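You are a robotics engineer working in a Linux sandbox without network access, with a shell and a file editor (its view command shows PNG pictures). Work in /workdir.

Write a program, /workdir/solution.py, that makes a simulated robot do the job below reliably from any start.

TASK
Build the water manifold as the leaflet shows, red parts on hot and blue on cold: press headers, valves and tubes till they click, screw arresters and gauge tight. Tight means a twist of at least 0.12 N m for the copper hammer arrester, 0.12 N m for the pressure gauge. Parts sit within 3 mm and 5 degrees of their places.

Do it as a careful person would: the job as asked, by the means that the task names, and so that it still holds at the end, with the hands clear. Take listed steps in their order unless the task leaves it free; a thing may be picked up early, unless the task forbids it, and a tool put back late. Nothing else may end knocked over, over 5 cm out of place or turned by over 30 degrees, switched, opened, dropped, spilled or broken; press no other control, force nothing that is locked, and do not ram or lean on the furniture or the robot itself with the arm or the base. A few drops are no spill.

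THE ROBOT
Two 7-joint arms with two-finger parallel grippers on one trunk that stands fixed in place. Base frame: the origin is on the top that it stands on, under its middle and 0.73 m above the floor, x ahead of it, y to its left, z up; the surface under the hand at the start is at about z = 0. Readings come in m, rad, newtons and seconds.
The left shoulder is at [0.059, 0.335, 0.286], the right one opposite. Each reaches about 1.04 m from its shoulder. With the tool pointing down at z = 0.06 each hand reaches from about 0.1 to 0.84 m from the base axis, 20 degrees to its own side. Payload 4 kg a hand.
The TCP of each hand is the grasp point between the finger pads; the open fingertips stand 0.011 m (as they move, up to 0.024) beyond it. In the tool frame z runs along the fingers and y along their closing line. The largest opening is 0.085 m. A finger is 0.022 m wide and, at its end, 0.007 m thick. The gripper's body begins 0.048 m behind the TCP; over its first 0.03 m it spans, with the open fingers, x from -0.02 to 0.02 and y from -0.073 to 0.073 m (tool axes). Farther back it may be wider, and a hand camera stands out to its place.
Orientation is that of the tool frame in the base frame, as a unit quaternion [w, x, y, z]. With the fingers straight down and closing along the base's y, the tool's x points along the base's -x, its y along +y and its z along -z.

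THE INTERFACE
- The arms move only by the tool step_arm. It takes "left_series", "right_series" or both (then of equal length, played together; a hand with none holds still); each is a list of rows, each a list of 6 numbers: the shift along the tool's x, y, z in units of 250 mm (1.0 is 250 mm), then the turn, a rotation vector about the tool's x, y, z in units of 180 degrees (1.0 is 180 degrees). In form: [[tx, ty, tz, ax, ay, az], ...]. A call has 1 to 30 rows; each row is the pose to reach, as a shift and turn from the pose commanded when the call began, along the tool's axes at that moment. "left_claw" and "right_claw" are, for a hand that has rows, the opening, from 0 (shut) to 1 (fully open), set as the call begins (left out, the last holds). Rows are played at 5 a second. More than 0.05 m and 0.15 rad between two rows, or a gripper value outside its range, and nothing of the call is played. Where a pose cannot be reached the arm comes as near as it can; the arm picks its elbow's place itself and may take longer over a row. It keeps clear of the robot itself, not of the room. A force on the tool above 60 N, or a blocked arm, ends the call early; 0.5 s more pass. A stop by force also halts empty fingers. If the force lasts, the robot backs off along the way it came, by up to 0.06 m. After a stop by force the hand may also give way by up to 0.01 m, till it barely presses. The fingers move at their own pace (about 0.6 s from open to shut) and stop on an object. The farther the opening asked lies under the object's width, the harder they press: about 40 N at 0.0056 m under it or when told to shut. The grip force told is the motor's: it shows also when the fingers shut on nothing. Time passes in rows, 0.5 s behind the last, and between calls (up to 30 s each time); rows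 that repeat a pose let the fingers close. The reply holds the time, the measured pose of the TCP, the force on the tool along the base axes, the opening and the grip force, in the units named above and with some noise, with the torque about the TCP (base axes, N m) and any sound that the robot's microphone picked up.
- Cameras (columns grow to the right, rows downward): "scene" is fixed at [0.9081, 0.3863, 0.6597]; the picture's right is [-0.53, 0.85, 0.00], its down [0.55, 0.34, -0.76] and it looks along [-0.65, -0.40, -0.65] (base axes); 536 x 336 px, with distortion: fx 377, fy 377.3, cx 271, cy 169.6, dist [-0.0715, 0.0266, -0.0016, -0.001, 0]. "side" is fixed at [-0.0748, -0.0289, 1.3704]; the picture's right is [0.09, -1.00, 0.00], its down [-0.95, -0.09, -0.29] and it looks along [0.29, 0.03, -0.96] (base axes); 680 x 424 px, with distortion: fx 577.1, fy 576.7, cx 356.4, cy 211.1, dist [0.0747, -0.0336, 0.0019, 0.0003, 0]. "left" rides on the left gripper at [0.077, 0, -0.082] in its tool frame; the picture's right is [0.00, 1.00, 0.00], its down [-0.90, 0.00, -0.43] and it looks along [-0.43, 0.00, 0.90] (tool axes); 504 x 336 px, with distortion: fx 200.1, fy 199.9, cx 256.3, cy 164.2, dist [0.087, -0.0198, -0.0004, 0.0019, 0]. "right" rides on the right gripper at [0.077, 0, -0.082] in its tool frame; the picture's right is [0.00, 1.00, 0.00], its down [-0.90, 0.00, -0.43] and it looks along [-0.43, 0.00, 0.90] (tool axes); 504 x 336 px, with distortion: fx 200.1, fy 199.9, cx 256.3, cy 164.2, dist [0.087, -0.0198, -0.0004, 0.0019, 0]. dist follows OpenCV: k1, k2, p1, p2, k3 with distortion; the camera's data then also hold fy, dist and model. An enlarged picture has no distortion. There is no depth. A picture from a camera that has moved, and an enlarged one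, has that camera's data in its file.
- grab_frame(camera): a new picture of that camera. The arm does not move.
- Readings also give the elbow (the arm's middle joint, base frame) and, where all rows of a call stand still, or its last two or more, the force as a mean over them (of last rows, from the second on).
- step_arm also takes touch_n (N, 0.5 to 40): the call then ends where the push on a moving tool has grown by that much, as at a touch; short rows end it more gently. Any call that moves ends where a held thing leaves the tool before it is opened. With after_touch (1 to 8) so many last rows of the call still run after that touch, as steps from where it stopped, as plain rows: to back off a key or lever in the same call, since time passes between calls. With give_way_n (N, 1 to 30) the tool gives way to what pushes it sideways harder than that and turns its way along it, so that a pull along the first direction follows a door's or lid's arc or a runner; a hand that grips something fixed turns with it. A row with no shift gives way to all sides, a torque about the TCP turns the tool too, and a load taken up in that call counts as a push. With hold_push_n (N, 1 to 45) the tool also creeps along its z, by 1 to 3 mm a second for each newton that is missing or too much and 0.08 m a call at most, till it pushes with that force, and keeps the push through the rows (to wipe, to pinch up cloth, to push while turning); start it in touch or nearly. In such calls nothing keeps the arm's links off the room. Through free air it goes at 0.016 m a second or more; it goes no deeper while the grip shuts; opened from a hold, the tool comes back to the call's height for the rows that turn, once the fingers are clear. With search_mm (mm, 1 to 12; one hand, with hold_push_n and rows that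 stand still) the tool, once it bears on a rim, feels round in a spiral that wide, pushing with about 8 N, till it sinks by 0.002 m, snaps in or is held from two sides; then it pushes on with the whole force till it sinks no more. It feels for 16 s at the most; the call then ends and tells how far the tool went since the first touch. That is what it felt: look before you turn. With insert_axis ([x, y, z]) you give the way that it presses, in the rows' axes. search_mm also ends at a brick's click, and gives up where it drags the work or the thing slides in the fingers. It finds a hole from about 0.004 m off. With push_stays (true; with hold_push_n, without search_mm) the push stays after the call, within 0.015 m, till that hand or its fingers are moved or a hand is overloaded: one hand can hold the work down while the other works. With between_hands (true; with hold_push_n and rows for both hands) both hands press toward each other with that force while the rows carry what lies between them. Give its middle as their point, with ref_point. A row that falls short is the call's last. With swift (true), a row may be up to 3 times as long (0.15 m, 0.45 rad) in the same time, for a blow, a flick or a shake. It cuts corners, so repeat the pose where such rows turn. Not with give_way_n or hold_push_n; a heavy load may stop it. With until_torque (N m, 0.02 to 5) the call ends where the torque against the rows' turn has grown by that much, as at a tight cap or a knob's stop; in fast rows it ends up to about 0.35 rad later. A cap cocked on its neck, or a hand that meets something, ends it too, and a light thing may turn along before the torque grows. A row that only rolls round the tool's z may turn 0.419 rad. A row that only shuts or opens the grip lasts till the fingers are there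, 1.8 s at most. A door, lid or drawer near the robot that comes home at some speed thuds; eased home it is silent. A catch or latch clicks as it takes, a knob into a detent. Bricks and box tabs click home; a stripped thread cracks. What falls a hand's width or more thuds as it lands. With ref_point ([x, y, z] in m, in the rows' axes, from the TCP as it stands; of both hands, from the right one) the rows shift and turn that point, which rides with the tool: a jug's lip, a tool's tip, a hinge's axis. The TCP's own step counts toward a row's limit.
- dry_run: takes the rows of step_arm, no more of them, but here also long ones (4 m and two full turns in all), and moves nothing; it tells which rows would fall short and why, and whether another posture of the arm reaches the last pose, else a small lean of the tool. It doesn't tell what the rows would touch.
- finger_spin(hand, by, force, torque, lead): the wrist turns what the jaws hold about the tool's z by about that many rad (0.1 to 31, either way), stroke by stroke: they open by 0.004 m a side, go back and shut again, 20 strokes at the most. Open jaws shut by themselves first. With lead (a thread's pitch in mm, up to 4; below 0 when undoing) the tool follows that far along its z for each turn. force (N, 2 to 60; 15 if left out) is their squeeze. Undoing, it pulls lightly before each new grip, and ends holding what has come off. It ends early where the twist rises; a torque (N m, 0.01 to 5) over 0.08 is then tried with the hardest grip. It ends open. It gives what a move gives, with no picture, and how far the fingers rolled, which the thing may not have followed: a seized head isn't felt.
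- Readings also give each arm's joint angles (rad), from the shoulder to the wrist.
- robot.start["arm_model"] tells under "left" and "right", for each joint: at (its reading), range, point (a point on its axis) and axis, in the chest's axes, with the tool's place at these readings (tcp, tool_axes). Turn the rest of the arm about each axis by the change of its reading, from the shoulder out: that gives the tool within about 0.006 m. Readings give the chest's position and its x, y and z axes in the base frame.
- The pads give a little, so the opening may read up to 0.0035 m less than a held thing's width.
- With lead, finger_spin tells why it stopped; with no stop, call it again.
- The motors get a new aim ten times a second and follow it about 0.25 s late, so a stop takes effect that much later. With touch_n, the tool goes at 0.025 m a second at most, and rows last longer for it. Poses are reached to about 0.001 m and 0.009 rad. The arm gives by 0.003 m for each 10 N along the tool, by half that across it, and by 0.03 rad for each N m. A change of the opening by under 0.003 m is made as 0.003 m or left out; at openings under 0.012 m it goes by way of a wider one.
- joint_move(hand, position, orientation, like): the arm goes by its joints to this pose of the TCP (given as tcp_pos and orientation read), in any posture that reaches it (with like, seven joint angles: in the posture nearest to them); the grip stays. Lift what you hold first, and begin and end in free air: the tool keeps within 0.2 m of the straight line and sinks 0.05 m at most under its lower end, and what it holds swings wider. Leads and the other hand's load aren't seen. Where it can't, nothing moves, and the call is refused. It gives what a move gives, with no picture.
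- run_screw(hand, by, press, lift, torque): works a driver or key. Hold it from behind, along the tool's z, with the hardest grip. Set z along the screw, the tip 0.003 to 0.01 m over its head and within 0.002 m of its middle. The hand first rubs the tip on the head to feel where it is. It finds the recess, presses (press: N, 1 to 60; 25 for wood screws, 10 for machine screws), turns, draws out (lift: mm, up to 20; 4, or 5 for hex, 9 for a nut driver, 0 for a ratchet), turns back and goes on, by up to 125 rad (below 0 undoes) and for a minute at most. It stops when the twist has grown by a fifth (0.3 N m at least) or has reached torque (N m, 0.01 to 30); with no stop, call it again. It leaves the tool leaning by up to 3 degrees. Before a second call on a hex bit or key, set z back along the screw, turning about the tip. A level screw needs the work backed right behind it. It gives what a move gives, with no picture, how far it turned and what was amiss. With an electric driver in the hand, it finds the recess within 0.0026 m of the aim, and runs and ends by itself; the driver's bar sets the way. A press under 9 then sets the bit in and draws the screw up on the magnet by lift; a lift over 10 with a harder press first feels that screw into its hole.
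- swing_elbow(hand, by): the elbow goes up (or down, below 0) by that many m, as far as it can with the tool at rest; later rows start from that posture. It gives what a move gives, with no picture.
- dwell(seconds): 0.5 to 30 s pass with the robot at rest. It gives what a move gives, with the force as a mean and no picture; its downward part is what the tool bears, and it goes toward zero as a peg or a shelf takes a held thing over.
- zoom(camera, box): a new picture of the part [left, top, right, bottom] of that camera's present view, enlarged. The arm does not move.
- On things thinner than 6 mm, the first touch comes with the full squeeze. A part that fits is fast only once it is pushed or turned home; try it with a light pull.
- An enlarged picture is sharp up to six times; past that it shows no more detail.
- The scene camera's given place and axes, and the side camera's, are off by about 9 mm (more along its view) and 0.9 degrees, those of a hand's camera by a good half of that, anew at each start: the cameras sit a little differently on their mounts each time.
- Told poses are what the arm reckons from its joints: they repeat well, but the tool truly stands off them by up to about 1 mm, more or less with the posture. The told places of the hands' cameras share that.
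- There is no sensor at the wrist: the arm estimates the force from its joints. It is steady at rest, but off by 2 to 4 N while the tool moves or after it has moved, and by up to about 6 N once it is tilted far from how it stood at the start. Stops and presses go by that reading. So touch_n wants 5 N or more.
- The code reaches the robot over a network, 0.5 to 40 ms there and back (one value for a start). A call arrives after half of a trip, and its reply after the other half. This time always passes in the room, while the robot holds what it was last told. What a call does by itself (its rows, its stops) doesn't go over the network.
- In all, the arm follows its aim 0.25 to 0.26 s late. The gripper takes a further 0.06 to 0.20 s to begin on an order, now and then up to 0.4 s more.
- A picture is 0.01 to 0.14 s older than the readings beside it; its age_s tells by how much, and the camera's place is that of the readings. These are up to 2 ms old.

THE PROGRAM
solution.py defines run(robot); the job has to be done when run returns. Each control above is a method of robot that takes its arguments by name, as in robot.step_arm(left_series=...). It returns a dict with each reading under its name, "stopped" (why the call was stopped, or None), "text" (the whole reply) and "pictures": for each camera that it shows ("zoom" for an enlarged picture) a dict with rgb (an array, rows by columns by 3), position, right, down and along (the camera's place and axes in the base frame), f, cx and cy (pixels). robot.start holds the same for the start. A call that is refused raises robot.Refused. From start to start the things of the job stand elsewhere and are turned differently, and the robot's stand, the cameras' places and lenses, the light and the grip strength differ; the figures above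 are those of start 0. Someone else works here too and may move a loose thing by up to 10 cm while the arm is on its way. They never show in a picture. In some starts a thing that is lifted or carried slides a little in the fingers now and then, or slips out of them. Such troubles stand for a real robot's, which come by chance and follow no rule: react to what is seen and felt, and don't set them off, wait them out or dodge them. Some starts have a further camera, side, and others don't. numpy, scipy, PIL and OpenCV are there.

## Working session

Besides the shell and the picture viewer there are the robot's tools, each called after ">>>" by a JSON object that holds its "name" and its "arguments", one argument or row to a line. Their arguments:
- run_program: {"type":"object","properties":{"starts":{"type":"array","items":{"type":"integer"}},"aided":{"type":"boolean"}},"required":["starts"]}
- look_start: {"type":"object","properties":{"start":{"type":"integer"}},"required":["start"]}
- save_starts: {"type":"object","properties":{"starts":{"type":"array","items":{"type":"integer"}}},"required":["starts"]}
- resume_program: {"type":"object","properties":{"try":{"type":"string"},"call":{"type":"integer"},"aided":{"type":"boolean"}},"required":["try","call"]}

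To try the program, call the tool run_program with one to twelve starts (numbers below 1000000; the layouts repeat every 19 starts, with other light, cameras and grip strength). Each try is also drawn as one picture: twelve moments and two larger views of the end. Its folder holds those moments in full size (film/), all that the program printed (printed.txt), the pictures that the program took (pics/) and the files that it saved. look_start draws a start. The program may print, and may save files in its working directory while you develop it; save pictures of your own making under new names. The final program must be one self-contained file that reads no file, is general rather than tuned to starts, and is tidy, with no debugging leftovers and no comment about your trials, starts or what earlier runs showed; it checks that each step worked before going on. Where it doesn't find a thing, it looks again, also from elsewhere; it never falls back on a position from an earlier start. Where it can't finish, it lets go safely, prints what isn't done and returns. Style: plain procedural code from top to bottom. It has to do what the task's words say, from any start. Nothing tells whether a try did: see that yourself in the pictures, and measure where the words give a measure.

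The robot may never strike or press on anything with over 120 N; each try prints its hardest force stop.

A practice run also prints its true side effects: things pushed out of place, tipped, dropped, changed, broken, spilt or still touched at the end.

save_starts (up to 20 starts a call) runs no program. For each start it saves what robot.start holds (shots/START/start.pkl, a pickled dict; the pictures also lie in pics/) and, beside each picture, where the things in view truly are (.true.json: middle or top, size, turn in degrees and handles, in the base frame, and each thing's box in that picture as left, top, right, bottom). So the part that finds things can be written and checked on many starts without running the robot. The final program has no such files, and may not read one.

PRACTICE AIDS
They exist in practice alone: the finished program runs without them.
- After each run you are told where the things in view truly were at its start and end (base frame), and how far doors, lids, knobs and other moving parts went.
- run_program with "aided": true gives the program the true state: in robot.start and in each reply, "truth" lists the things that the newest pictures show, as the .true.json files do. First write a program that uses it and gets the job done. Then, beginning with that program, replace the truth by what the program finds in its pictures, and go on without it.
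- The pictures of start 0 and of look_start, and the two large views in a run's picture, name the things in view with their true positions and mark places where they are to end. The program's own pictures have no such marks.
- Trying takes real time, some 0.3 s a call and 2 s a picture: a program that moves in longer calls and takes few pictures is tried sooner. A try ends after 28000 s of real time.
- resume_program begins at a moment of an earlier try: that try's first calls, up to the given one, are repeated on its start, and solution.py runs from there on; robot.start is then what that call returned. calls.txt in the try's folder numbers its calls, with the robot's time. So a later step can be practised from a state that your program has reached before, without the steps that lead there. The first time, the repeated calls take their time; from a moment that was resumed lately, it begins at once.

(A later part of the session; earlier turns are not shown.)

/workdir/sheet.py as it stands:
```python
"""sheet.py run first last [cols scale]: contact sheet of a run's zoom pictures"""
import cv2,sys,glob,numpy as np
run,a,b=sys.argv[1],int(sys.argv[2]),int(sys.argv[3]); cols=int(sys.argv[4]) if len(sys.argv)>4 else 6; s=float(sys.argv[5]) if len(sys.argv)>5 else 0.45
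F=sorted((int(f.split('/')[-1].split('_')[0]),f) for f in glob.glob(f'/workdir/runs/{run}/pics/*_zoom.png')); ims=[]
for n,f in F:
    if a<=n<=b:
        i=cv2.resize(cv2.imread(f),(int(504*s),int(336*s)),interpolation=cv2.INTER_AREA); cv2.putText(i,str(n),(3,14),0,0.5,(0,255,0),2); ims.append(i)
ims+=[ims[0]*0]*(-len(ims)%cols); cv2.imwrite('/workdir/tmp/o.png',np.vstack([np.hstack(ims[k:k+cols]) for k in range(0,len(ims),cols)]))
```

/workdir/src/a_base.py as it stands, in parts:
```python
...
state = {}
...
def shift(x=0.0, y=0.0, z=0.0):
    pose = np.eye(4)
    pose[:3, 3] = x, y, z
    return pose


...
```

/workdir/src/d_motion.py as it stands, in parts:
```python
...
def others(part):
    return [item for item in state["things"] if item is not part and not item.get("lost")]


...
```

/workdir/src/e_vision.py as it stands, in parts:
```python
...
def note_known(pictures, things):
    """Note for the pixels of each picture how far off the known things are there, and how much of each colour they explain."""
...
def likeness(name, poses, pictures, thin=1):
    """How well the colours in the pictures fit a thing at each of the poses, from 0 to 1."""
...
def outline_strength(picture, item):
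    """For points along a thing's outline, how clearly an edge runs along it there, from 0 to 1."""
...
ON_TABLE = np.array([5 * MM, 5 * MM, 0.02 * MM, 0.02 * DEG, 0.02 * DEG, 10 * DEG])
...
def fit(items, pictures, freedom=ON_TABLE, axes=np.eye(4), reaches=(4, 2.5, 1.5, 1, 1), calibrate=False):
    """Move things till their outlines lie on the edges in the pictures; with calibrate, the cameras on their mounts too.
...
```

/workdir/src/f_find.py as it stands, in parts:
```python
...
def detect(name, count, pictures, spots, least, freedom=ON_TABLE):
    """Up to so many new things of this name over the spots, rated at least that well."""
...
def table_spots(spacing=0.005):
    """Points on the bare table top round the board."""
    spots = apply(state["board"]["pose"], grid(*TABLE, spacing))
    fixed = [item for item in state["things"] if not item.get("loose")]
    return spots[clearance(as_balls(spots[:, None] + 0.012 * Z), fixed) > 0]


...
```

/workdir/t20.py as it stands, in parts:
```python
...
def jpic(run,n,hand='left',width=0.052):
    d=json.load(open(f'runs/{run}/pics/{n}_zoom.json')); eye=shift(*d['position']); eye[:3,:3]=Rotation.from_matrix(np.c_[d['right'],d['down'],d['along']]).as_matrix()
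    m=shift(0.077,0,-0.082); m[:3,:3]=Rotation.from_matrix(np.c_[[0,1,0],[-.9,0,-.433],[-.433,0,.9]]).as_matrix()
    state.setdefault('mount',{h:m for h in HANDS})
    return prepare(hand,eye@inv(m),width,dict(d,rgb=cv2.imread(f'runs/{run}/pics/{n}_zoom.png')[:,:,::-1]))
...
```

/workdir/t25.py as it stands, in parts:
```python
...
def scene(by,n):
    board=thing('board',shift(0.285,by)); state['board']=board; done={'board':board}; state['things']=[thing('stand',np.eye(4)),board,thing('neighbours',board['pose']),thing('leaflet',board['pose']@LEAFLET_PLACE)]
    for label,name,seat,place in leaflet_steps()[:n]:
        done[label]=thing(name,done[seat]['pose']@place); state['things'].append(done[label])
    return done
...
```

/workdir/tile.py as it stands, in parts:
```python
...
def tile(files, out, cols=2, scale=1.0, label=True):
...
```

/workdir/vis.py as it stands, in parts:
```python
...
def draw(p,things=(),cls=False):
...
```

View /workdir/tmp/o.png

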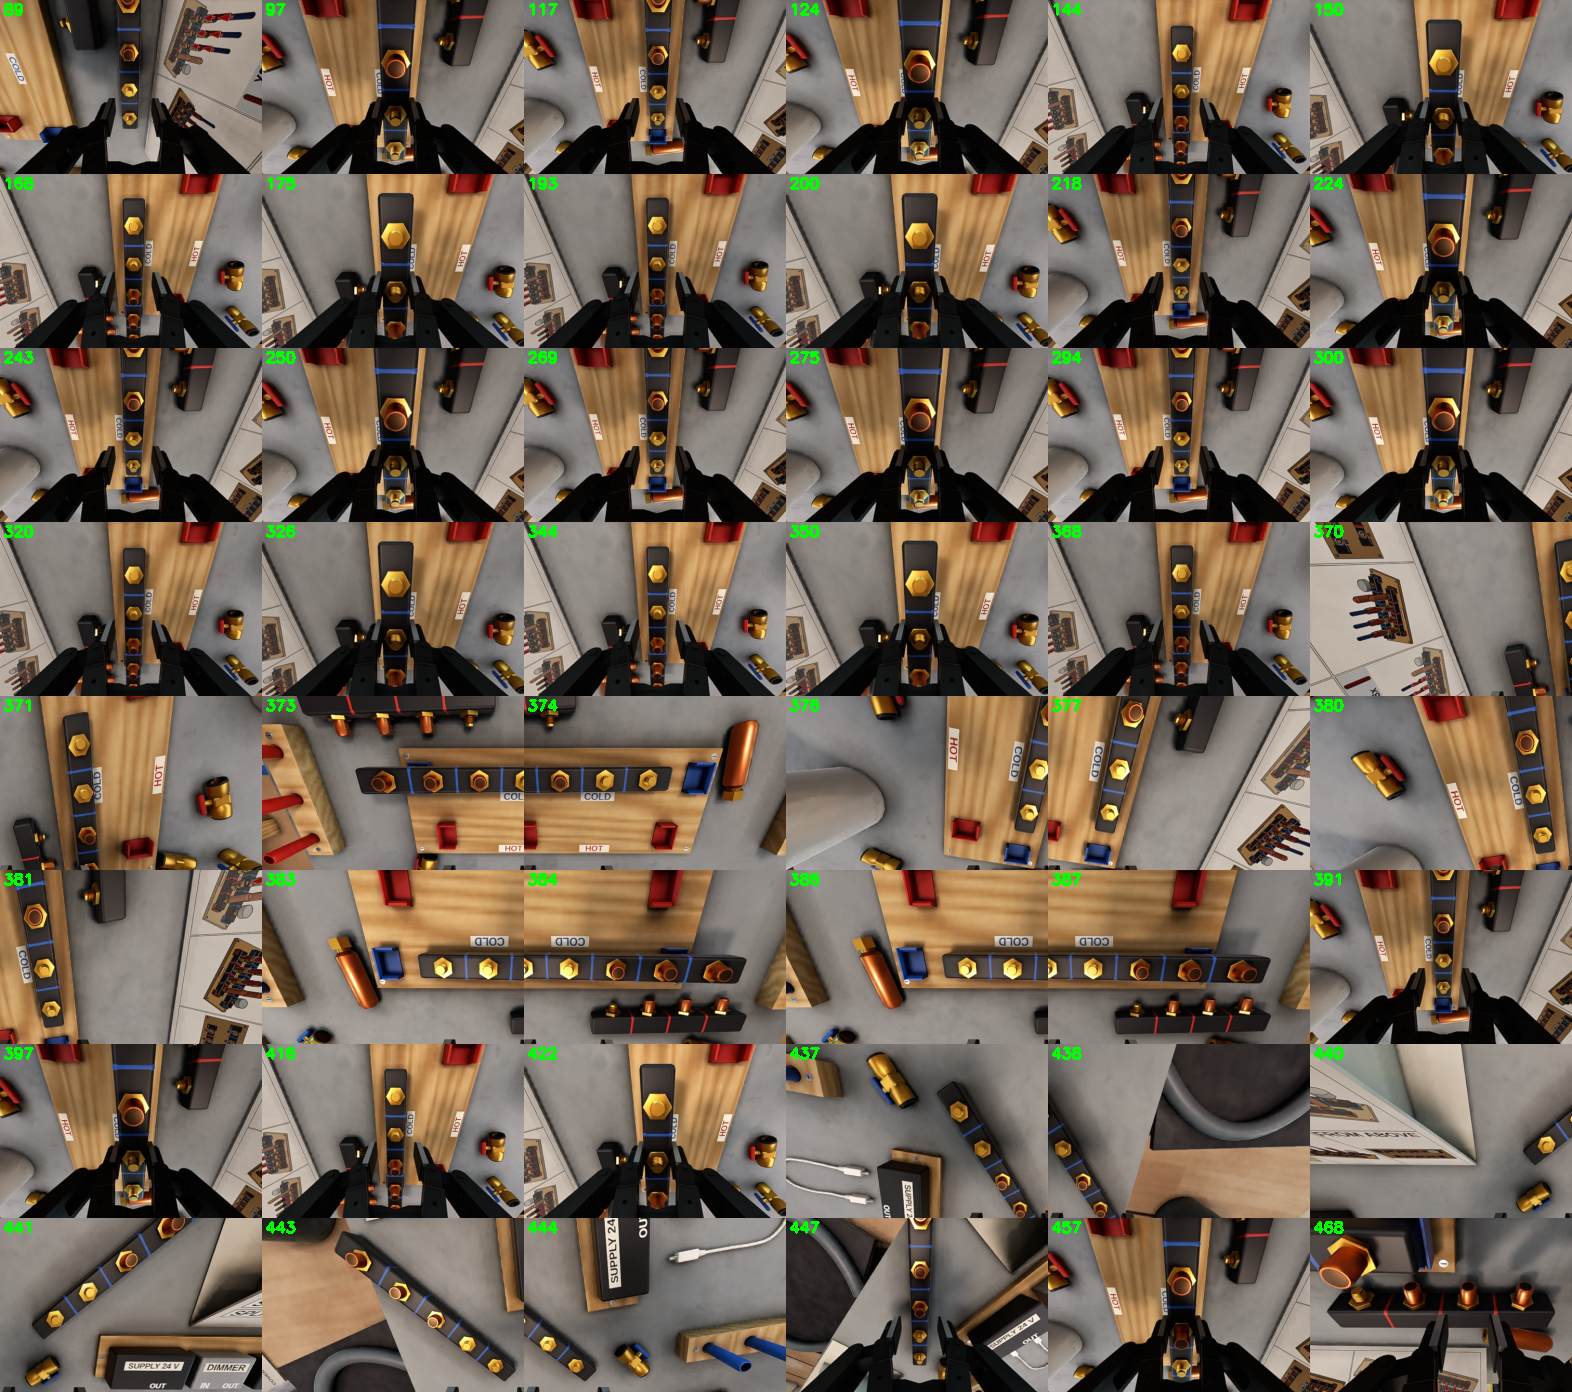

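```bash
cd /workdir; cat src/e_vision.py src/f_find.py; cat t20.py
```

```text
# ---------------------------------------------------------------- seeing

def ramp(value, low, high):
    return np.clip((value - low) / (high - low), 0, 1)


def colour_maps(rgb):
    """How well each pixel fits each material, after balancing the colours on the grey of the table."""
    pixels = rgb.reshape(-1, 3)[::7] + 1
    grey = np.ones(3)
    for tolerance in (0.3, 0.15):
        balanced = pixels / grey
        pale = (np.ptp(balanced, axis=1) < tolerance * balanced.max(1)) & (pixels.max(1) > 70)
        if pale.mean() > 0.03:
            grey = np.median(pixels[pale] / pixels[pale].mean(1, keepdims=True), axis=0)
    level = np.percentile(pixels[pale].mean(1), 60) if pale.mean() > 0.03 else 160
    hue, saturation, value = cv2.split(cv2.cvtColor((rgb / (grey * level)).astype(np.float32), cv2.COLOR_RGB2HSV))
    hue = np.where(hue > 300, hue - 360, hue)
    lit = ramp(value, 0.08, 0.2)
    around = cv2.resize(cv2.medianBlur((value[::6, ::6] * 120).clip(0, 255).astype(np.uint8), 21), value.shape[::-1]) / 120
    white = ramp(value / np.maximum(around, 0.9), 1.03, 1.15) * ramp(saturation, 0.25, 0.12)
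    return dict(red=ramp(hue, -30, -18) * ramp(hue, 15, 9) * ramp(saturation, 0.25, 0.45) * lit,
                copper=ramp(hue, 7, 13) * ramp(hue, 34, 28) * ramp(saturation, 0.3, 0.55) * lit,
                brass=ramp(hue, 24, 31) * ramp(hue, 68, 58) * ramp(saturation, 0.35, 0.65) * lit,
                wood=ramp(hue, 20, 28) * ramp(hue, 62, 52) * ramp(saturation, 0.12, 0.22) * ramp(saturation, 0.85, 0.65),
                blue=ramp(hue, 190, 205) * ramp(hue, 255, 240) * ramp(saturation, 0.2, 0.4) * lit,
                dark=ramp(value, 0.7, 0.45) * ramp(saturation * value, 0.2, 0.1),
                white=white, dim=1 - white)


def prepare(hand, tool_pose, width, shot):
    rgb = cv2.GaussianBlur(shot["rgb"].astype(np.float32), (0, 0), 0.8)
    picture = dict(hand=hand, tool=tool_pose, rgb=rgb, f=shot["f"], centre=np.array([shot["cx"], shot["cy"]]),
                   size=np.array(rgb.shape[1::-1]), fingers=gripper_thing(tool_pose, width),
                   colours={colour: (255 * fits).astype(np.uint8) for colour, fits in colour_maps(rgb).items()})
    picture.update(raw=shot["rgb"], cx=shot["cx"], cy=shot["cy"], width=width)  #dev
    covered = np.zeros(rgb.shape[:2], np.uint8)
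    for piece in picture["fingers"]["shape"]["solids"]:
        outline = cv2.convexHull(project(picture, apply(tool_pose, piece["points"])).astype(np.int32))
        cv2.fillConvexPoly(covered, outline, 1)
    picture["free"] = np.pad(covered[1:-1, 1:-1] == 0, 1)
    return picture


def take(hand, box):
    shot = call("zoom", camera=hand, box=[int(v) for v in box])["pictures"]["zoom"]
    keep(hand, shot)  #dev
    return prepare(hand, tool(hand), float(reading(hand, "gripper_width")), shot)


def take_of(hand, points):
    """An enlarged picture that holds the points."""
    lens = state["robot"].start["pictures"][hand]
    local = apply(inv(tool(hand) @ state["mount"][hand]), points)
    flat = np.clip(local[:, :2] / np.maximum(local[:, 2:], 0.02), -1.3, 1.3)
    square = (flat ** 2).sum(1, keepdims=True)
    pixels = flat * (1 + lens["dist"][0] * square + lens["dist"][1] * square ** 2) * lens["f"] + [lens["cx"], lens["cy"]]
    size = np.array(lens["rgb"].shape[1::-1])
    half = size / 2 * np.clip(((np.ptp(pixels, axis=0) + 30) / size).max(), 0.2, 1)
    centre = np.clip((pixels.max(0) + pixels.min(0)) / 2, half, size - half)
    return take(hand, np.r_[centre - half, centre + half].round())


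def camera(picture):
    return picture["tool"] @ state["mount"][picture["hand"]]


def project(picture, points):
    pose = camera(picture)
    local = (points - pose[:3, 3]) @ pose[:3, :3]
    return local[..., :2] / np.maximum(local[..., 2:], 0.005) * picture["f"] + picture["centre"]


def pixel_index(picture, points):
    pixels = np.clip(project(picture, points) + 0.5, 0, picture["size"] - 1).astype(int)
    return pixels[..., 1], pixels[..., 0]


def first_hit(origin, rays, things):
    """For each ray, in lengths of the ray, where it first meets one of the things, and the colour there."""
    depth, colour = np.full(len(rays), np.inf), np.full(len(rays), "", object)
    unit = rays / norm(rays, axis=1, keepdims=True)
    for item in things:
        start, local = apply(inv(item["pose"]), origin[None])[0], unit @ item["pose"][:3, :3]
        for piece in item["shape"]["solids"]:
            to_centre = piece["centre"] - start
            near = np.flatnonzero(to_centre @ to_centre - (local @ to_centre) ** 2 < piece["half"] @ piece["half"])
            if len(near):
                slope = local[near] @ piece["planes"][:, :3].T + 1e-12
                reach = -(piece["planes"][:, :3] @ start + piece["planes"][:, 3]) / slope
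                enter, leave = np.where(slope < 0, reach, 0).max(1), np.where(slope > 0, reach, np.inf).min(1)
                hit = (enter < leave) & (enter < depth[near]) & (enter > 0)
                depth[near[hit]], colour[near[hit]] = enter[hit], piece["colour"] or "other"
    return depth / norm(rays, axis=1), colour


def note_known(pictures, things):
    """Note for the pixels of each picture how far off the known things are there, and how much of each colour they explain."""
    for picture in pictures:
        pose, (width, height) = camera(picture), picture["size"]
        pixels = np.stack(np.meshgrid(np.arange(1, width, 3), np.arange(1, height, 3)), -1)
        rays = as_balls((pixels.reshape(-1, 2) - picture["centre"]) / picture["f"], 1) @ pose[:3, :3].T
        depth, label = (values.reshape(pixels.shape[:2]) for values in first_hit(pose[:3, 3], rays / norm(rays, axis=1)[:, None], things))
        picture["depth"], picture["fresh"] = depth, {}
        for colour, fits in picture["colours"].items():
            usual = np.zeros(label.shape, np.float32)
            for known in set(label.ravel()) - {"", "other"} if colour != "dim" else ():
                usual[label == known] = 1 if known == colour else fits[1::3, 1::3][label == known].mean() / 255
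            picture["fresh"][colour] = (1 - 0.6 * cv2.dilate(usual, np.ones((3, 3)))) / 255


def evidence(picture, points, colour):
    """How well the picture shows this colour at the points, and whether they are in sight."""
    rows, columns = pixel_index(picture, points)
    open_ = picture["depth"][rows // 3, columns // 3] > norm(points - camera(picture)[:3, 3], axis=-1) - 0.006
    return picture["colours"][colour][rows, columns] * picture["fresh"][colour][rows // 3, columns // 3], picture["free"][rows, columns] & open_


SIGHTS = slants(150)[:, :3, 2]


@functools.lru_cache(None)
def looks(name):
    """For each colour of a thing: points that have it, and how well each of them shows from each direction."""
    model, result = SHAPES[name], {}
    for colour in sorted({piece["colour"] for piece in model["solids"]} - {None}):
        points, normals = (values[:90] for values in spread([piece for piece in model["solids"] if piece["colour"] == colour], model["solids"]))
        facing = SIGHTS @ normals.T
        hidden = [first_hit(sight, points - sight, [thing(name, np.eye(4))])[0] < 0.998 for sight in SIGHTS] & (facing > -0.05)
        result[colour] = points, ramp(facing, 0.2, 1) * ~((SIGHTS @ SIGHTS.T > np.cos(20 * DEG)) @ hidden)
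    if name == "gauge":
        # The dial is told from other bright patches by the dimmer ring round it.
        result["dim"] = slants(45)[:, :3, 1] * 0.03 + 0.048 * Z, np.outer(np.maximum(SIGHTS[:, 2], 0), np.ones(45))
    return result


def likeness(name, poses, pictures, thin=1):
    """How well the colours in the pictures fit a thing at each of the poses, from 0 to 1."""
    model = SHAPES[name]
    centres = apply(poses, model["centre"][None])[:, 0]
    match, seen = np.zeros((2, len(poses), len(looks(name))))
    for picture in pictures:
        pixels = project(picture, centres)
        near = np.flatnonzero((np.abs(pixels - picture["size"] / 2) < picture["size"] / 2 + 3 * model["radius"] * picture["f"]).all(1))
        towards = np.einsum("nji,nj->ni", poses[near, :3, :3], camera(picture)[:3, 3] - centres[near])
        sight = (towards @ SIGHTS.T).argmax(1)
        for k, (colour, (points, shown)) in enumerate(looks(name).items()):
            value, weight = evidence(picture, apply(poses[near], points[::thin]), colour)
            weight = weight * shown[sight, ::thin] / (towards ** 2).sum(1, keepdims=True)
            match[near, k] += (weight * value).sum(1)
            seen[near, k] += weight.sum(1)
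    doubt = 0.1 * seen.mean(1, keepdims=True) + 1
    fits = np.log((match + 0.3 * doubt) / (seen + doubt) + 0.03)
    return np.exp(np.average(fits, axis=1, weights=0.25 + seen / (seen + doubt))) * (seen.sum(1) > 0)


def outline(picture, item):
    """The points of a thing's outline that a picture should show, their outward normals and the colours inside them."""
    eye, points, normals = camera(picture)[:3, 3], [], []
    for piece in item["shape"]["solids"]:
        if piece["sharp"]:
            rim = apply(item["pose"], piece["points"])
            rim = rim[cv2.convexHull(project(picture, rim).astype(np.float32), returnPoints=False)[:, 0]]
            sides = np.roll(rim, -1, 0) - rim
            marks = np.r_[0, np.cumsum(norm(sides, axis=1))]
            at = np.arange(0, marks[-1], 0.0015 + marks[-1] / 300)
            k = np.searchsorted(marks, at, "right") - 1
            points.append(rim[k] + sides[k] * ((at - marks[k]) / np.diff(marks)[k])[:, None])
            normal = np.cross(sides[k], points[-1] - eye)
            normals.append(normal / norm(normal, axis=1, keepdims=True) * np.sign((normal * (points[-1] - rim.mean(0))).sum(1))[:, None])
    points, normals = np.concatenate(points), np.concatenate(normals)
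    keep = (np.abs(project(picture, points) - picture["size"] / 2) < picture["size"] / 2 - 5).all(1)
    points, normals = points[keep], normals[keep]
    if not len(points):
        return points, normals, np.zeros(0, object)
    near = [other for other in others(item) if "name" in item and
            norm(middle(other) - middle(item)) < other["shape"]["radius"] + item["shape"]["radius"] + 0.08]
    scene = [item, picture["fingers"]] + near
    inner_depth, inner = first_hit(eye, points - 0.0003 * normals - eye, scene)
    outer_depth, outer = first_hit(eye, points + 0.0012 * normals - eye, scene)
    slack = 0.005 / norm(points - eye, axis=1)
    keep = (inner_depth > 1 - slack) & (outer_depth > 1 - slack / 2) & (inner != outer)
    return points[keep], normals[keep], inner[keep]


def outline_edges(picture, item, reach):
    """Find in the picture the edges along a thing's outline: its points, their outward normals and how far off each is."""
    eye, (points, normals, inner) = camera(picture)[:3, 3], outline(picture, item)
    if not len(points):
        return points, normals, np.zeros(0)
    pixel = np.median(norm(points - eye, axis=1)) / picture["f"]
    offsets = np.arange(-int(2 * reach / pixel) - 5, int(2 * reach / pixel) + 6) * pixel / 2
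    line = project(picture, points[:, None] + offsets[:, None] * normals[:, None]).astype(np.float32)
    values = cv2.remap(picture["rgb"], line[..., 0], line[..., 1], cv2.INTER_LINEAR)
    contrast = norm(values[:, 4:] - values[:, :-4], axis=2)
    for colour in set(inner) & set(picture["colours"]):
        mine = inner == colour
        fits = cv2.remap(picture["colours"][colour], line[mine, :, 0], line[mine, :, 1], cv2.INTER_LINEAR) / 255
        contrast[mine] *= 0.5 + np.clip(cv2.blur(fits[:, :-4] - fits[:, 4:], (5, 1)), -0.2, 0.5)
    offsets = offsets[2:-2]
    best = (contrast * np.exp(-0.5 * (offsets / (reach + pixel)) ** 2))[:, 1:-1].argmax(1) + 1
    before, peak, after = (contrast[np.arange(len(best)), best + k] for k in (-1, 0, 1))
    refined = offsets[best] + pixel / 2 * np.clip((after - before) / np.maximum(4 * peak - 2 * before - 2 * after, 1e-6), -1, 1)
    return points, normals, np.where(peak > 5, refined, np.nan)


def outline_strength(picture, item):
    """For points along a thing's outline, how clearly an edge runs along it there, from 0 to 1."""
    points, normals, _ = outline(picture, item)
    centres = project(picture, points)
    across = project(picture, points + MM * normals) - centres
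    across /= norm(across, axis=1, keepdims=True)
    line = (centres[:, None] + np.arange(-1, 1.1, 0.5)[:, None] * across[:, None]).astype(np.float32)
    if not len(line):
        return np.zeros(0)
    gx, gy = (cv2.remap(cv2.Scharr(picture["rgb"], -1, *way) / 32, line[..., 0], line[..., 1], cv2.INTER_LINEAR) for way in ((1, 0), (0, 1)))
    ax, ay = across.T[..., None, None]
    return ramp(norm(gx * ax + gy * ay, axis=2) - 1.5 * norm(gx * ay - gy * ax, axis=2), 1, 8).max(1)


def twist(frame, values):
    return frame @ shift(*values[:3]) @ turn(values[3:]) @ inv(frame)


ON_TABLE = np.array([5 * MM, 5 * MM, 0.02 * MM, 0.02 * DEG, 0.02 * DEG, 10 * DEG])
ANYHOW = np.array([4 * MM] * 3 + [8 * DEG] * 3)
ON_SEAT = ANYHOW / 2
MOUNT_DOUBT = np.array([4 * MM] * 3 + [1 * DEG] * 3)


def fit(items, pictures, freedom=ON_TABLE, axes=np.eye(4), reaches=(4, 2.5, 1.5, 1, 1), calibrate=False):
    """Move things till their outlines lie on the edges in the pictures; with calibrate, the cameras on their mounts too.
    The freedom tells how far they may be off along and about the axes. Returns the share of each outline that was found."""
    frames = [shift(*middle(item) - axes[:3, 3]) @ axes for item in items]
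    starts, mounts = [item["pose"] for item in items], dict(state["mount"])
    doubt = np.concatenate([freedom] * len(items) + [MOUNT_DOUBT * (1 if calibrate else 1e-4)] * 2)
    values = np.zeros(len(doubt))
    for reach in np.array(reaches) * MM:
        rows, errors, weights, found = [np.zeros((0, len(values)))], [[]], [[]], [[] for _ in items]
        pairs = [(picture, k, item) for picture in pictures for k, item in enumerate(items)]
        for picture, k, item in pairs + [(picture, None, picture["fingers"]) for picture in pictures if calibrate]:
            points, normals, offsets = outline_edges(picture, item, reach if k is not None else min(reach, 0.004))
            eye = camera(picture)
            pixel = norm(points - eye[:3, 3], axis=1) / picture["f"]
            row, m = np.zeros((len(points), len(values))), len(items) + HANDS.index(picture["hand"])
            moved = [(m, eye, -1)]
            if k is not None:
                moved.append((k, frames[k], 1))
                found[k] += list(np.abs(offsets) < 0.0005 + pixel)
            for column, frame, sign in moved:
                lever = np.cross(points - frame[:3, 3], normals)
                row[:, 6 * column:6 * column + 6] = sign * np.c_[normals @ frame[:3, :3], lever @ frame[:3, :3]]
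            good = np.isfinite(offsets)
            rows.append(row[good])
            errors.append(offsets[good])
            weights.append(min(1, 30 / max(len(points), 1)) / (0.0002 + 0.4 * pixel[good]) ** 2)
< truncated lines 259-332 >
...count = 1 if k == 0 and name.split()[-1] in ROUND else int(12 + 600 * SHAPES[name]["radius"])
        poses.append(put_at(cells, yaws(count) @ rest, point))
    return poses


def fallen_poses(name, pictures, spots, things):
    """For each of its marks, poses in which a thing may have come to lie anyhow, on or against other things."""
    cells = (spots[:, None] + np.arange(0.007, 0.09, 0.005)[:, None] * Z).reshape(-1, 3)
    count, rolls = (500, 1) if name.split()[-1] in ROUND else (200, 14)
    turns = (slants(count)[:, None] @ yaws(rolls)).reshape(-1, 4, 4)
    return [put_at(marked(cells, colour, pictures, things, 700 // (rolls + 2) * 2), turns, point) for point, colour in marks(name)]


def lowness(name, poses):
    """How likely a fallen thing is to have stayed that high above the table or the board, from 0 to 1."""
    centres = apply(poses, SHAPES[name]["centre"][None])
    floor = np.where(clearance(as_balls(centres * [1, 1, 0] + 0.012 * Z), [state["board"]]) < 0.005, 0.0155, 0)
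    least = min(apply(rest, SHAPES[name]["centre"][None])[0, 2] for rest in rests(name))
    return np.exp(-np.maximum(centres[:, 0, 2] - floor - least - 0.006, 0) / 0.08)


def search(name, poses, pictures, things, freedom, most):
    """The likeliest of the poses that rest on something and are clear of the known things, polished, the best first."""
    model = SHAPES[name]
    for thin, count in ((15, 20000), (3, 2000)):
        scores = np.concatenate([likeness(name, poses[i:i + 20000], pictures, thin) for i in range(0, len(poses), 20000)] + [[]])
        scores = scores * lowness(name, poses) if freedom is ANYHOW and len(poses) else scores
        poses = poses[np.argsort(-scores)[:min(count, (scores > 0.3).sum())]]
        gap = leeway(name, poses, things, thin // 3) if len(poses) else np.zeros(0)
        poses = poses[(gap > -0.005) & (gap < 0.003 + thin / 2000)]
    found = []
    while len(poses) and len(found) < most:
        found.append(polish(name, poses[0], pictures, things, freedom))
        ends = apply(poses, model["centre"] + 0.6 * model["radius"] * (Z[None] if name.split()[-1] in ROUND else np.eye(3)))
        poses = poses[norm(ends - ends[0], axis=2).max(1) > 0.4 * min(model["radius"], 0.05)]
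    return sorted(found, key=lambda pair: -pair[0])


def polish(name, pose, pictures, things, freedom):
    steps = np.diag(np.r_[1, 1, 1, np.full(3, 1 / SHAPES[name]["radius"])])[freedom > MM]
    steps = np.r_[np.zeros((1, 6)), steps, -steps]
    steps = np.unique((steps[:, None] + steps).reshape(-1, 6), axis=0)
    for size in (0.002, 0.002, 0.001, 0.0007):
        frame = shift(*apply(pose, SHAPES[name]["centre"][None])[0])
        trials = np.array([twist(frame, size * values) @ pose for values in steps])
        scores = likeness(name, trials, pictures) + 50 * np.minimum(leeway(name, trials, things, 2) + 0.0015, 0)
        pose = trials[scores.argmax()]
    return scores.max(), pose


def rate(name, candidates, pictures, freedom):
    """Things at the candidates' poses, each rated by both its colours and its outline, the best first."""
    rated = []
    for score, pose in candidates:
        if score > 0.4:
            item = dict(thing(name, pose), perched=freedom is ANYHOW)
            fit([item], pictures, freedom, reaches=(5, 3, 2, 1))
            strength = np.concatenate([outline_strength(picture, item) for picture in pictures])
            score = likeness(name, item["pose"][None], pictures)[0]
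            item["rating"] = score * strength.sum() / (len(strength) + 30) * (lowness(name, item["pose"][None])[0] if perched(item) else 1)
            item["dev"] = np.round([score, strength.sum() / (len(strength) + 30), len(strength)], 2)  #dev
            rated.append(item)
    return sorted(rated, key=lambda item: -item["rating"])


def detect(name, count, pictures, spots, least, freedom=ON_TABLE):
    """Up to so many new things of this name over the spots, rated at least that well."""
    things, found, candidates = others(None), [], []
    note_known(pictures, things)
    for poses in (resting_poses if freedom is ON_TABLE else fallen_poses)(name, pictures, spots, things):
        candidates += search(name, poses, pictures, things, freedom, 20 if freedom is ANYHOW else 2 * count + 4)
    for item in rate(name, candidates, pictures, freedom):
        gap = leeway(name, item["pose"][None], things + found)[0]
        if VERBOSE: log("   cand", name, item["rating"], item["dev"], gap * 1000, pp(item["pose"]))  #dev
        if len(found) < count and item["rating"] > least and abs(gap) < 0.005:
            found.append(item)
            log("found", name, item["rating"], pp(item["pose"]), item["dev"])  #dev
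    return found


def grid(low, high, spacing=0.005):
    return np.array([(x, y, 0.0) for x in np.arange(low[0], high[0], spacing) for y in np.arange(low[1], high[1], spacing)])


def table_spots(spacing=0.005):
    """Points on the bare table top round the board."""
    spots = apply(state["board"]["pose"], grid(*TABLE, spacing))
    fixed = [item for item in state["things"] if not item.get("loose")]
    return spots[clearance(as_balls(spots[:, None] + 0.012 * Z), fixed) > 0]


def view(hand, point, distance, used):
    """Look at a point from above, facing otherwise than in the used poses. Returns the pictures, none if it can't be done."""
    turns = np.concatenate([yaws(18) @ turn(Y * pitch * DEG) @ DOWN for pitch in (0, -15, -30)])
    eyes = turns @ state["mount"][hand]
    poses = turns.copy()
    poses[:, :3, 3] = point - distance * eyes[:, :3, :3] @ [0, -0.26, 0.966] - eyes[:, :3, 3]
    joints, cost = postures(hand, poses)
    cost = (cost + 0.3 * np.abs(joints - reading(hand, "joint angles")).max(-1)).min(1) + 8 * (1 + poses[:, 2, 2])
    cost += sum(np.maximum(poses[:, :3, 0] @ pose[:3, 0], 0) for pose in used)
    cost[clearance(place_balls(poses, gripper_balls(0.085)), others(None)) < 0.035] = np.inf
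    if cost.min() > 8:
        return []
    try:
        park(other_hand(hand))
        travel(hand, poses[cost.argmin()])
    except Trouble:
        return []
    used.append(poses[cost.argmin()])
    return [take(hand, (0, 0, 290, 193)), take(hand, (214, 0, 504, 193))]


def find_board():
    """Look for the board from high up, keeping above all that may stand on the table."""
    unknown = dict(pose=np.eye(4), shape=shape(block((150, 900), (-900, 900), (0, 280))))
    pictures = []
    for hand, y in (("left", 0.05), ("left", 0.4), ("left", 0.22), ("right", -0.2), ("left", 0.65), ("right", -0.5)):
        state["things"].append(unknown)
        pictures += view(hand, np.array([0.3, y, 0]), 0.5, [p["tool"] for p in pictures])
        state["things"].pop()
        note_known(pictures, others(None))
        poses = resting_poses("board", pictures, grid((0.05, -0.7), (0.65, 0.9)), others(None))[0] if pictures else np.zeros((0, 4, 4))
        for score, pose in search("board", poses, pictures, others(None), ON_TABLE, 4)[:1]:
            board = thing("board", pose)
            in_sight = np.any([picture["free"][pixel_index(picture, apply(pose, board["shape"]["skin"]))] for picture in pictures], axis=0)
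            log("board", score, in_sight.mean(), pp(pose))  #dev
            if score > 0.62 and in_sight.mean() > 0.85 and fit([board], pictures, reaches=(12, 8, 5, 3))[0] > 0.3:
                return board
    raise Trouble("the board was not found")


def find_leaflet(pictures):
    """The leaflet leans behind the board, somewhere along it; it is found by its outline."""
    places = grid((-0.005, -0.12), (0.006, 0.12), 0.005)
    leaflets = [thing("leaflet", state["board"]["pose"] @ shift(*place) @ LEAFLET_PLACE) for place in places]
    leaflets.sort(key=lambda item: -sum(outline_strength(picture, item).sum() for picture in pictures))
    return max(leaflets[:4], key=lambda item: fit([item], pictures, reaches=(8, 5, 3, 2))[0])


# Rounds of looking: from how far, at which places, and how well a sighting has to be rated after each.
SURVEY_VIEWS = ((0.36, ((0, 0.05), (0.2, 0.26), (0, 0.32), (-0.2, 0.32), (-0.14, 0.1), (0.14, 0.1)), 0.42),
                (0.3, ((0.26, 0.35), (0.17, 0.15), (0, 0.42), (-0.25, 0.4), (-0.22, 0.15)), 0.34),
                (0.27, ((0.3, 0.25), (0.12, 0.3), (0, 0.22), (-0.12, 0.25), (-0.1, 0.44), (-0.16, 0.04)), 0.2))


def look_at(points, distance):
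    """Pictures of the points, each facing another way, by the hand that is at work or else by the other."""
    pictures, used = [], []
    for point in points:
        for hand in sorted(HANDS, key=lambda hand: hand != state.get("hand")):
            if more := view(hand, point, distance, used):
                pictures, state["hand"] = pictures + more, hand
                break
    return pictures


def look_round(distance, places):
    """Pictures of places round the board (x, y in its frame), each by the hand on that side, else by the other."""
    pictures, left_over = [], []
    for hand in HANDS:
        used = []
        for x, y in left_over + [(x, y * SIDE[hand]) for x, y in places]:
            more = view(hand, apply(state["board"]["pose"], np.array([[x, y, 0]]))[0], distance, used)
            left_over = left_over + [(x, y)] * (not more and hand == "left")
            pictures += more
    return pictures


def finger_pictures():
    return [take(hand, (60, 130, 444, 336)) for hand in HANDS]


def find_fingers(hand, pictures):
    """Place a camera on its mount by the finger pads in its pictures, trying from all round where it is told to be."""
    told, trials = state["mount"][hand], []
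    for steps in itertools.product(range(-2, 3), range(-2, 3), range(-4, 5)):
        state["mount"][hand] = told @ shift(*np.multiply(steps, 0.006))
        fit([], pictures, reaches=(4, 2, 1), calibrate=True)
        score = sum(np.mean(np.abs(outline_edges(picture, picture["fingers"], 0.004)[2]) < 0.0005)
                    + outline_strength(picture, picture["fingers"]).mean() for picture in pictures)
        trials.append((score - 0.01 * norm((inv(told) @ state["mount"][hand])[:3, 3] / [0.004, 0.004, 0.008]) ** 2, state["mount"][hand]))
    state["mount"][hand] = max(trials, key=lambda trial: trial[0])[1]


def calibrate_cameras(board, pictures, fingers):
    """Find how the hand cameras sit on their mounts: by the fingers first, then till the board lines up in all pictures."""
    for hand in HANDS:
        find_fingers(hand, [picture for picture in fingers if picture["hand"] == hand])
    log("fingers", [pp(state["mount"][h]) for h in HANDS])  #dev
    pose, mounts, trials = board["pose"], state["mount"], []
    for offset in np.r_[np.zeros((1, 3)), 0.02 * yaws(6)[:, :3, 0]]:
        board["pose"], state["mount"] = shift(*offset) @ pose, dict(mounts)
        share = fit([board], pictures + fingers, reaches=(30, 24, 18, 12, 8, 5, 3, 2, 1.5), calibrate=True)[0]
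        trials.append((share, board["pose"], state["mount"]))
        log("calibration", share, pp(board["pose"]))  #dev
        if share > 0.9:
            break
    _, board["pose"], state["mount"] = max(trials, key=lambda trial: trial[0])


def survey():
    """Find all the things, and from the same pictures how the hand cameras sit on their mounts."""
    fingers = finger_pictures()
    state["board"] = board = find_board()
    state["things"] += [board, thing("neighbours", board["pose"])]
    unknown = [dict(pose=board["pose"], shape=shape(block((-300, 400), (-500, 400), (0, 105)))),
               dict(pose=board["pose"] @ LEAFLET_PLACE, shape=shape(block((-10, 150), (-300, 300), (0, 308))))]
    wanted = {"red rack": 1, "blue rack": 1, "arrester": 2, "blue header": 1, "red header": 1, "red valve": 3, "blue valve": 3, "gauge": 1}
    pictures, found = [], [board]
    for number, (distance, places, least) in enumerate(SURVEY_VIEWS):
        state["things"] += unknown
        pictures += look_round(distance, places)
        del state["things"][-len(unknown):]
        fingers += finger_pictures()
        if not number:
            calibrate_cameras(board, pictures, fingers)
            state["things"].append(find_leaflet(pictures))
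            log("leaflet", pp(inv(board["pose"]) @ state["things"][-1]["pose"]))  #dev
        for bar in (0.5, least):
            for name in [name for name in wanted if wanted[name]]:
                for item in detect(name, wanted[name], pictures, table_spots(), bar):
                    item["loose"] = item["kind"] != "rack"
                    state["things"].append(item)
                    found.append(item)
                    wanted[name] -= 1
            fit(found, pictures + fingers, reaches=(2.5, 1.5, 1), calibrate=True)
        log("survey", pp(board["pose"]), [pp(state["mount"][h]) for h in HANDS], wanted)  #dev
        if not any(wanted.values()):
            break
    for rack in [item for item in found if item["kind"] == "rack"]:
        rack["shape"] = SHAPES["rack"]
        state["things"] += [dict(thing(rack["name"].replace("rack", "tube"), rack["pose"] @ shift(x * MM, 0, 0.006)), loose=True)
                            for x in RACK_SLOTS]
exec(open('/workdir/vis.py').read())
import json
def jpic(run,n,hand='left',width=0.052):
    d=json.load(open(f'runs/{run}/pics/{n}_zoom.json')); eye=shift(*d['position']); eye[:3,:3]=Rotation.from_matrix(np.c_[d['right'],d['down'],d['along']]).as_matrix()
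    m=shift(0.077,0,-0.082); m[:3,:3]=Rotation.from_matrix(np.c_[[0,1,0],[-.9,0,-.433],[-.433,0,.9]]).as_matrix()
    state.setdefault('mount',{h:m for h in HANDS})
    return prepare(hand,eye@inv(m),width,dict(d,rgb=cv2.imread(f'runs/{run}/pics/{n}_zoom.png')[:,:,::-1]))
def scene6003():
    board=thing('board',shift(0.285,0.427)); state['board']=board; done={'board':board}; state['things']=[thing('stand',np.eye(4)),board]
    for label,name,seat,place in leaflet_steps()[:11]:
        done[label]=thing(name,done[seat]['pose']@place); state['things'].append(done[label])
    v=done['red valve 3']; P=[jpic('034_start6003',n) for n in (473,480,487)]
    fit([board,done['red header'],v],[P[0],P[2]],freedom=ON_TABLE/100,reaches=(8,6,4,3,2,1),calibrate=True)
    return v,P
if __name__=='__main__':
    v,P=scene6003(); goal=v['pose']; ims=[]
    for p in P:
        v['pose']=goal; note_known([p],others(v)); fit([v],[p],ON_TABLE,reaches=(6,4,2.5)); print('prefit',pp(inv(goal)@v['pose']))
        A=np.arange(-60,61,4); poses=v['pose']@np.array([turn(Z*a*DEG) for a in A]); print(A); print((100*likeness(v['name'],poses,[p])).round().astype(int))
        model=dict(solids=[dict(piece, sharp=piece["colour"] in PORTS) for piece in v["shape"]["solids"]])
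        E=[outline_strength(p,dict(pose=q,shape=model)) for q in poses]; print(np.array([100*e.sum()/(len(e)+15) for e in E]).round().astype(int))
        v['pose']=goal; face_handle(v,p); s=fit([v],[p],ON_TABLE,reaches=(6,4,2.5,1.5,1)); print(s,pp(inv(goal)@v['pose']))
        ims.append(draw(p,[v],True))
    tile(ims,'tmp/o.png',3,0.8)
```

```bash
cd /workdir; sed -n 1,75p src/f_find.py | head -80; sed -n 255,275p src/e_vision.py; tail -12 src/f_find.py; cat vis.py; python sheet.py 037_start7007 9 89 6 0.52
```

```text
# ---------------------------------------------------------------- finding things

def resting(name, *turns):
    """A thing turned from upright and set down with its middle over the origin."""
    pose = np.linalg.multi_dot([turn(t) for t in turns] + [np.eye(4), np.eye(4)])
    centre = apply(pose, SHAPES[name]["centre"][None] * [0, 0, 1])[0]
    return shift(-centre[0], -centre[1], -apply(pose, SHAPES[name]["corners"])[:, 2].min()) @ pose


def rests(name):
    """The ways in which a thing may rest, upright first."""
    lie = Y * 90 * DEG
    others = {"header": [[lie], [-lie]], "valve": [[X * -17 * DEG, lie, Z * 90 * DEG]], "arrester": [[lie]], "tube": [[lie]],
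              "gauge": [[lie], [2 * lie]]}
    return [resting(name, *turns) for turns in [[]] + others.get(name.split()[-1], [])]


ROUND = ("gauge", "arrester", "tube")
END_OVER_END = {"valve": shift(z=0.06) @ turn(X * np.pi), "tube": shift(z=0.09) @ turn(X * np.pi)}
# The points by which each thing is first spotted, and their colours (None: the thing's own red or blue).
MARKS = {"board": [((-43, 107, 25), "red")], "rack": [((0, 0, 80), None)], "header": [((0, 0, 42), "copper")],
         "gauge": [((0, 0, 48), "white"), ((0, 0, 8), "brass")], "valve": [((0, 0, 30), "brass"), ((21.5, 0, 30), None)],
         "arrester": [((0, 0, 55), "copper")], "tube": [((0, 0, 45), None)]}


def marks(name):
    own, kind = name.split()[0], name.split()[-1]
    return [(np.add(point, Y * PORTS[own][-2] if kind == "header" else 0) * MM, colour or own) for point, colour in MARKS[kind]]


def leeway(name, poses, things, thin=1):
    """How far a thing at each of the poses is from the table and the other things; below zero it overlaps them."""
    balls = place_balls(poses, as_balls(SHAPES[name]["skin"][::-thin]))
    return np.minimum(clearance(balls, things), balls[..., 2].min(1))


def marked(cells, colour, pictures, things, most):
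    """Those of the cells in free space where the pictures agree best on the colour."""
    match, seen = np.zeros((2, len(cells)))
    for picture in pictures:
        strength, weight = evidence(picture, cells, colour)
        match, seen = match + strength * weight, seen + weight
    agreed = match / (seen + 0.3)
    keep = np.flatnonzero(agreed > 0.35)
    keep = keep[clearance(as_balls(cells[keep, None]), things) > 0.003]
    return cells[keep[np.argsort(-agreed[keep])[:most]]]


def put_at(cells, turns, point):
    """The turns, each moved so that its point lies in each of the cells."""
    poses = np.tile(turns, (len(cells), 1, 1))
    poses[:, :3, 3] += (cells[:, None] - apply(turns, point[None])[:, 0]).reshape(-1, 3)
    return poses


def resting_poses(name, pictures, spots, things):
    """For each way of resting, the poses in which a thing has its mark over one of the spots."""
    (point, colour), poses = marks(name)[0], []
    for k, rest in enumerate(rests(name)):
        cells = marked(spots + apply(rest, point[None])[0, 2] * Z, colour, pictures, things, 1500)
        count = 1 if k == 0 and name.split()[-1] in ROUND else int(12 + 600 * SHAPES[name]["radius"])
        poses.append(put_at(cells, yaws(count) @ rest, point))
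    return poses


def fallen_poses(name, pictures, spots, things):
    """For each of its marks, poses in which a thing may have come to lie anyhow, on or against other things."""
    cells = (spots[:, None] + np.arange(0.007, 0.09, 0.005)[:, None] * Z).reshape(-1, 3)
    count, rolls = (500, 1) if name.split()[-1] in ROUND else (200, 14)
    turns = (slants(count)[:, None] @ yaws(rolls)).reshape(-1, 4, 4)
    return [put_at(marked(cells, colour, pictures, things, 700 // (rolls + 2) * 2), turns, point) for point, colour in marks(name)]


            good = np.isfinite(offsets)
            rows.append(row[good])
            errors.append(offsets[good])
            weights.append(min(1, 30 / max(len(points), 1)) / (0.0002 + 0.4 * pixel[good]) ** 2)
        rows, errors, weights = np.concatenate(rows), np.concatenate(errors), np.concatenate(weights)
        change = np.zeros(len(values))
        for scale in (1, 0.6, 0.4, 0.3):
            robust = weights / (1 + ((errors - rows @ change) / (scale * reach + 0.0001)) ** 2) ** 2
            change = np.linalg.solve(rows.T @ (rows * robust[:, None]) + np.diag(doubt ** -2), rows.T @ (robust * errors) - values / doubt ** 2)
        values += change
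        for k, item in enumerate(items):
            item["pose"] = twist(frames[k], values[6 * k:6 * k + 6]) @ starts[k]
        for hand, correction in zip(HANDS, values[-12:].reshape(2, 6)):
            state["mount"][hand] = mounts[hand] @ twist(np.eye(4), correction) if calibrate else mounts[hand]
    return [np.sum(hits) / (len(hits) + 5) for hits in found]
                    item["loose"] = item["kind"] != "rack"
                    state["things"].append(item)
                    found.append(item)
                    wanted[name] -= 1
            fit(found, pictures + fingers, reaches=(2.5, 1.5, 1), calibrate=True)
        log("survey", pp(board["pose"]), [pp(state["mount"][h]) for h in HANDS], wanted)  #dev
        if not any(wanted.values()):
            break
    for rack in [item for item in found if item["kind"] == "rack"]:
        rack["shape"] = SHAPES["rack"]
        state["things"] += [dict(thing(rack["name"].replace("rack", "tube"), rack["pose"] @ shift(x * MM, 0, 0.006)), loose=True)
                            for x in RACK_SLOTS]
import pickle,sys,glob,os
os.chdir('/workdir')
for f in sorted(glob.glob('src/[a-h]_*.py'))+['src/dev.py']: exec(compile(open(f).read(),f,'exec'))
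from tile import tile
from truths import truth
def load(run,n=None):
    L=pickle.load(open(f'runs/{run}/pics.pkl','rb'))[:n]; state['mount']={l['hand']:l.get('mount0',l.get('mount')) for l in L}; state['things']=[thing('stand',np.eye(4))]
    out=[]
    for l in L:
        p=prepare(l['hand'],l['tool'],l['width'],l); p['tag']=l['tag']; p['src']=l; out.append(p)
    return out
def draw(p,things=(),cls=False):
    im=np.ascontiguousarray(p['raw'][:,:,::-1])
    if cls:
        pal=dict(red=(0,0,255),copper=(0,110,255),brass=(0,255,255),wood=(0,120,0),blue=(255,0,0),dark=(120,0,120),white=(255,255,255))
        st=np.stack([p['colours'][k]*(0.6 if k in('table','wood') else 1) for k in pal],-1)
        im=(np.array(list(pal.values()))[st.argmax(-1)]*np.stack([p['colours'][k] for k in pal],-1).max(-1)[...,None]/255).astype(np.uint8)
    for t in things:
        for s in t['shape']['solids']:
            h=cv2.convexHull((project(p,apply(t['pose'],s['points'])).clip(-2000,2000)*16).astype(np.int32))
            cv2.polylines(im,[h],True,(0,255,0),1,cv2.LINE_AA,4)
    return im
```

View /workdir/tmp/o.png

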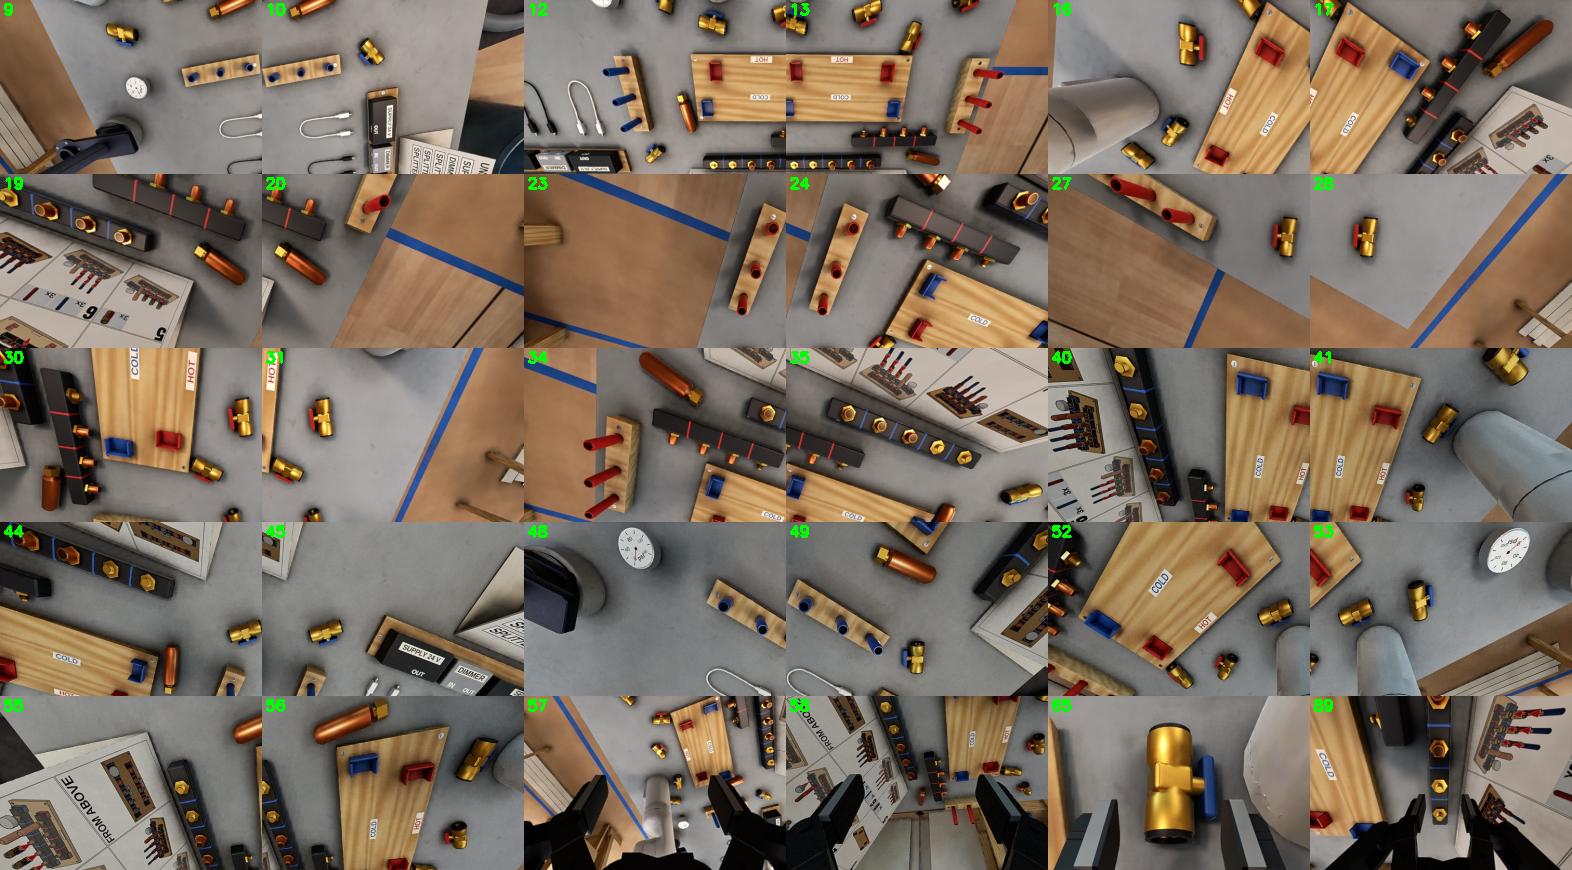

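```bash
cd /workdir; cat > t27.py <<'E'
from t25 import *
run='037_start7007'
def base():
    done=scene(0.427,0); state.pop('mount',None)
    P=[jpic(run,n,width=0.085) for n in (12,13,16,17,19,34,35,40,44)]
    print(fit([done['board']],P,freedom=ON_TABLE/100,reaches=(20,12,8,6,4,3,2,1),calibrate=True))
    return done,P
if __name__=='__main__':
    done,P=base()
    f=detect('blue header',1,P,table_spots(),0.2)[0]; print('survey',pp(f['pose']),f['rating'])
    p=jpic(run,89,width=0.044); print('tool',pp(p['tool'])); f['loose']=True; state['things'].append(f); note_known([p],others(f)); p0=f['pose']; ims=[]
    for d in (-0.055,0,0.055,0.11):
        f['pose']=p0@shift(y=d); s=fit([f],[p],ON_TABLE,reaches=(6,4,2.5,1.5,1))[0]; e=outline_strength(p,f)
        print(d,pp(f['pose']),'share %.2f like %.2f edges %.2f n %d'%(s,likeness(f['name'],f['pose'][None],[p])[0],e.mean(),len(e))); ims.append(draw(p,[f]))
    tile(ims,'tmp/o.png',2,1)
E
python t27.py
```

```text
Traceback (most recent call last):
  File "/workdir/t27.py", line 9, in <module>
    done,P=base()
           ~~~~^^
  File "/workdir/t27.py", line 5, in base
    P=[jpic(run,n,width=0.085) for n in (12,13,16,17,19,34,35,40,44)]
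       ~~~~^^^^^^^^^^^^^^^^^^^
  File "/workdir/t20.py", line 4, in jpic
    d=json.load(open(f'runs/{run}/pics/{n}_zoom.json')); eye=shift(*d['position']); eye[:3,:3]=Rotation.from_matrix(np.c_[d['right'],d['down'],d['along']]).as_matrix()
                ~~~~^^^^^^^^^^^^^^^^^^^^^^^^^^^^^^^^^^
FileNotFoundError: [Errno 2] No such file or directory: 'runs/037_start7007/pics/12_zoom.json'
```

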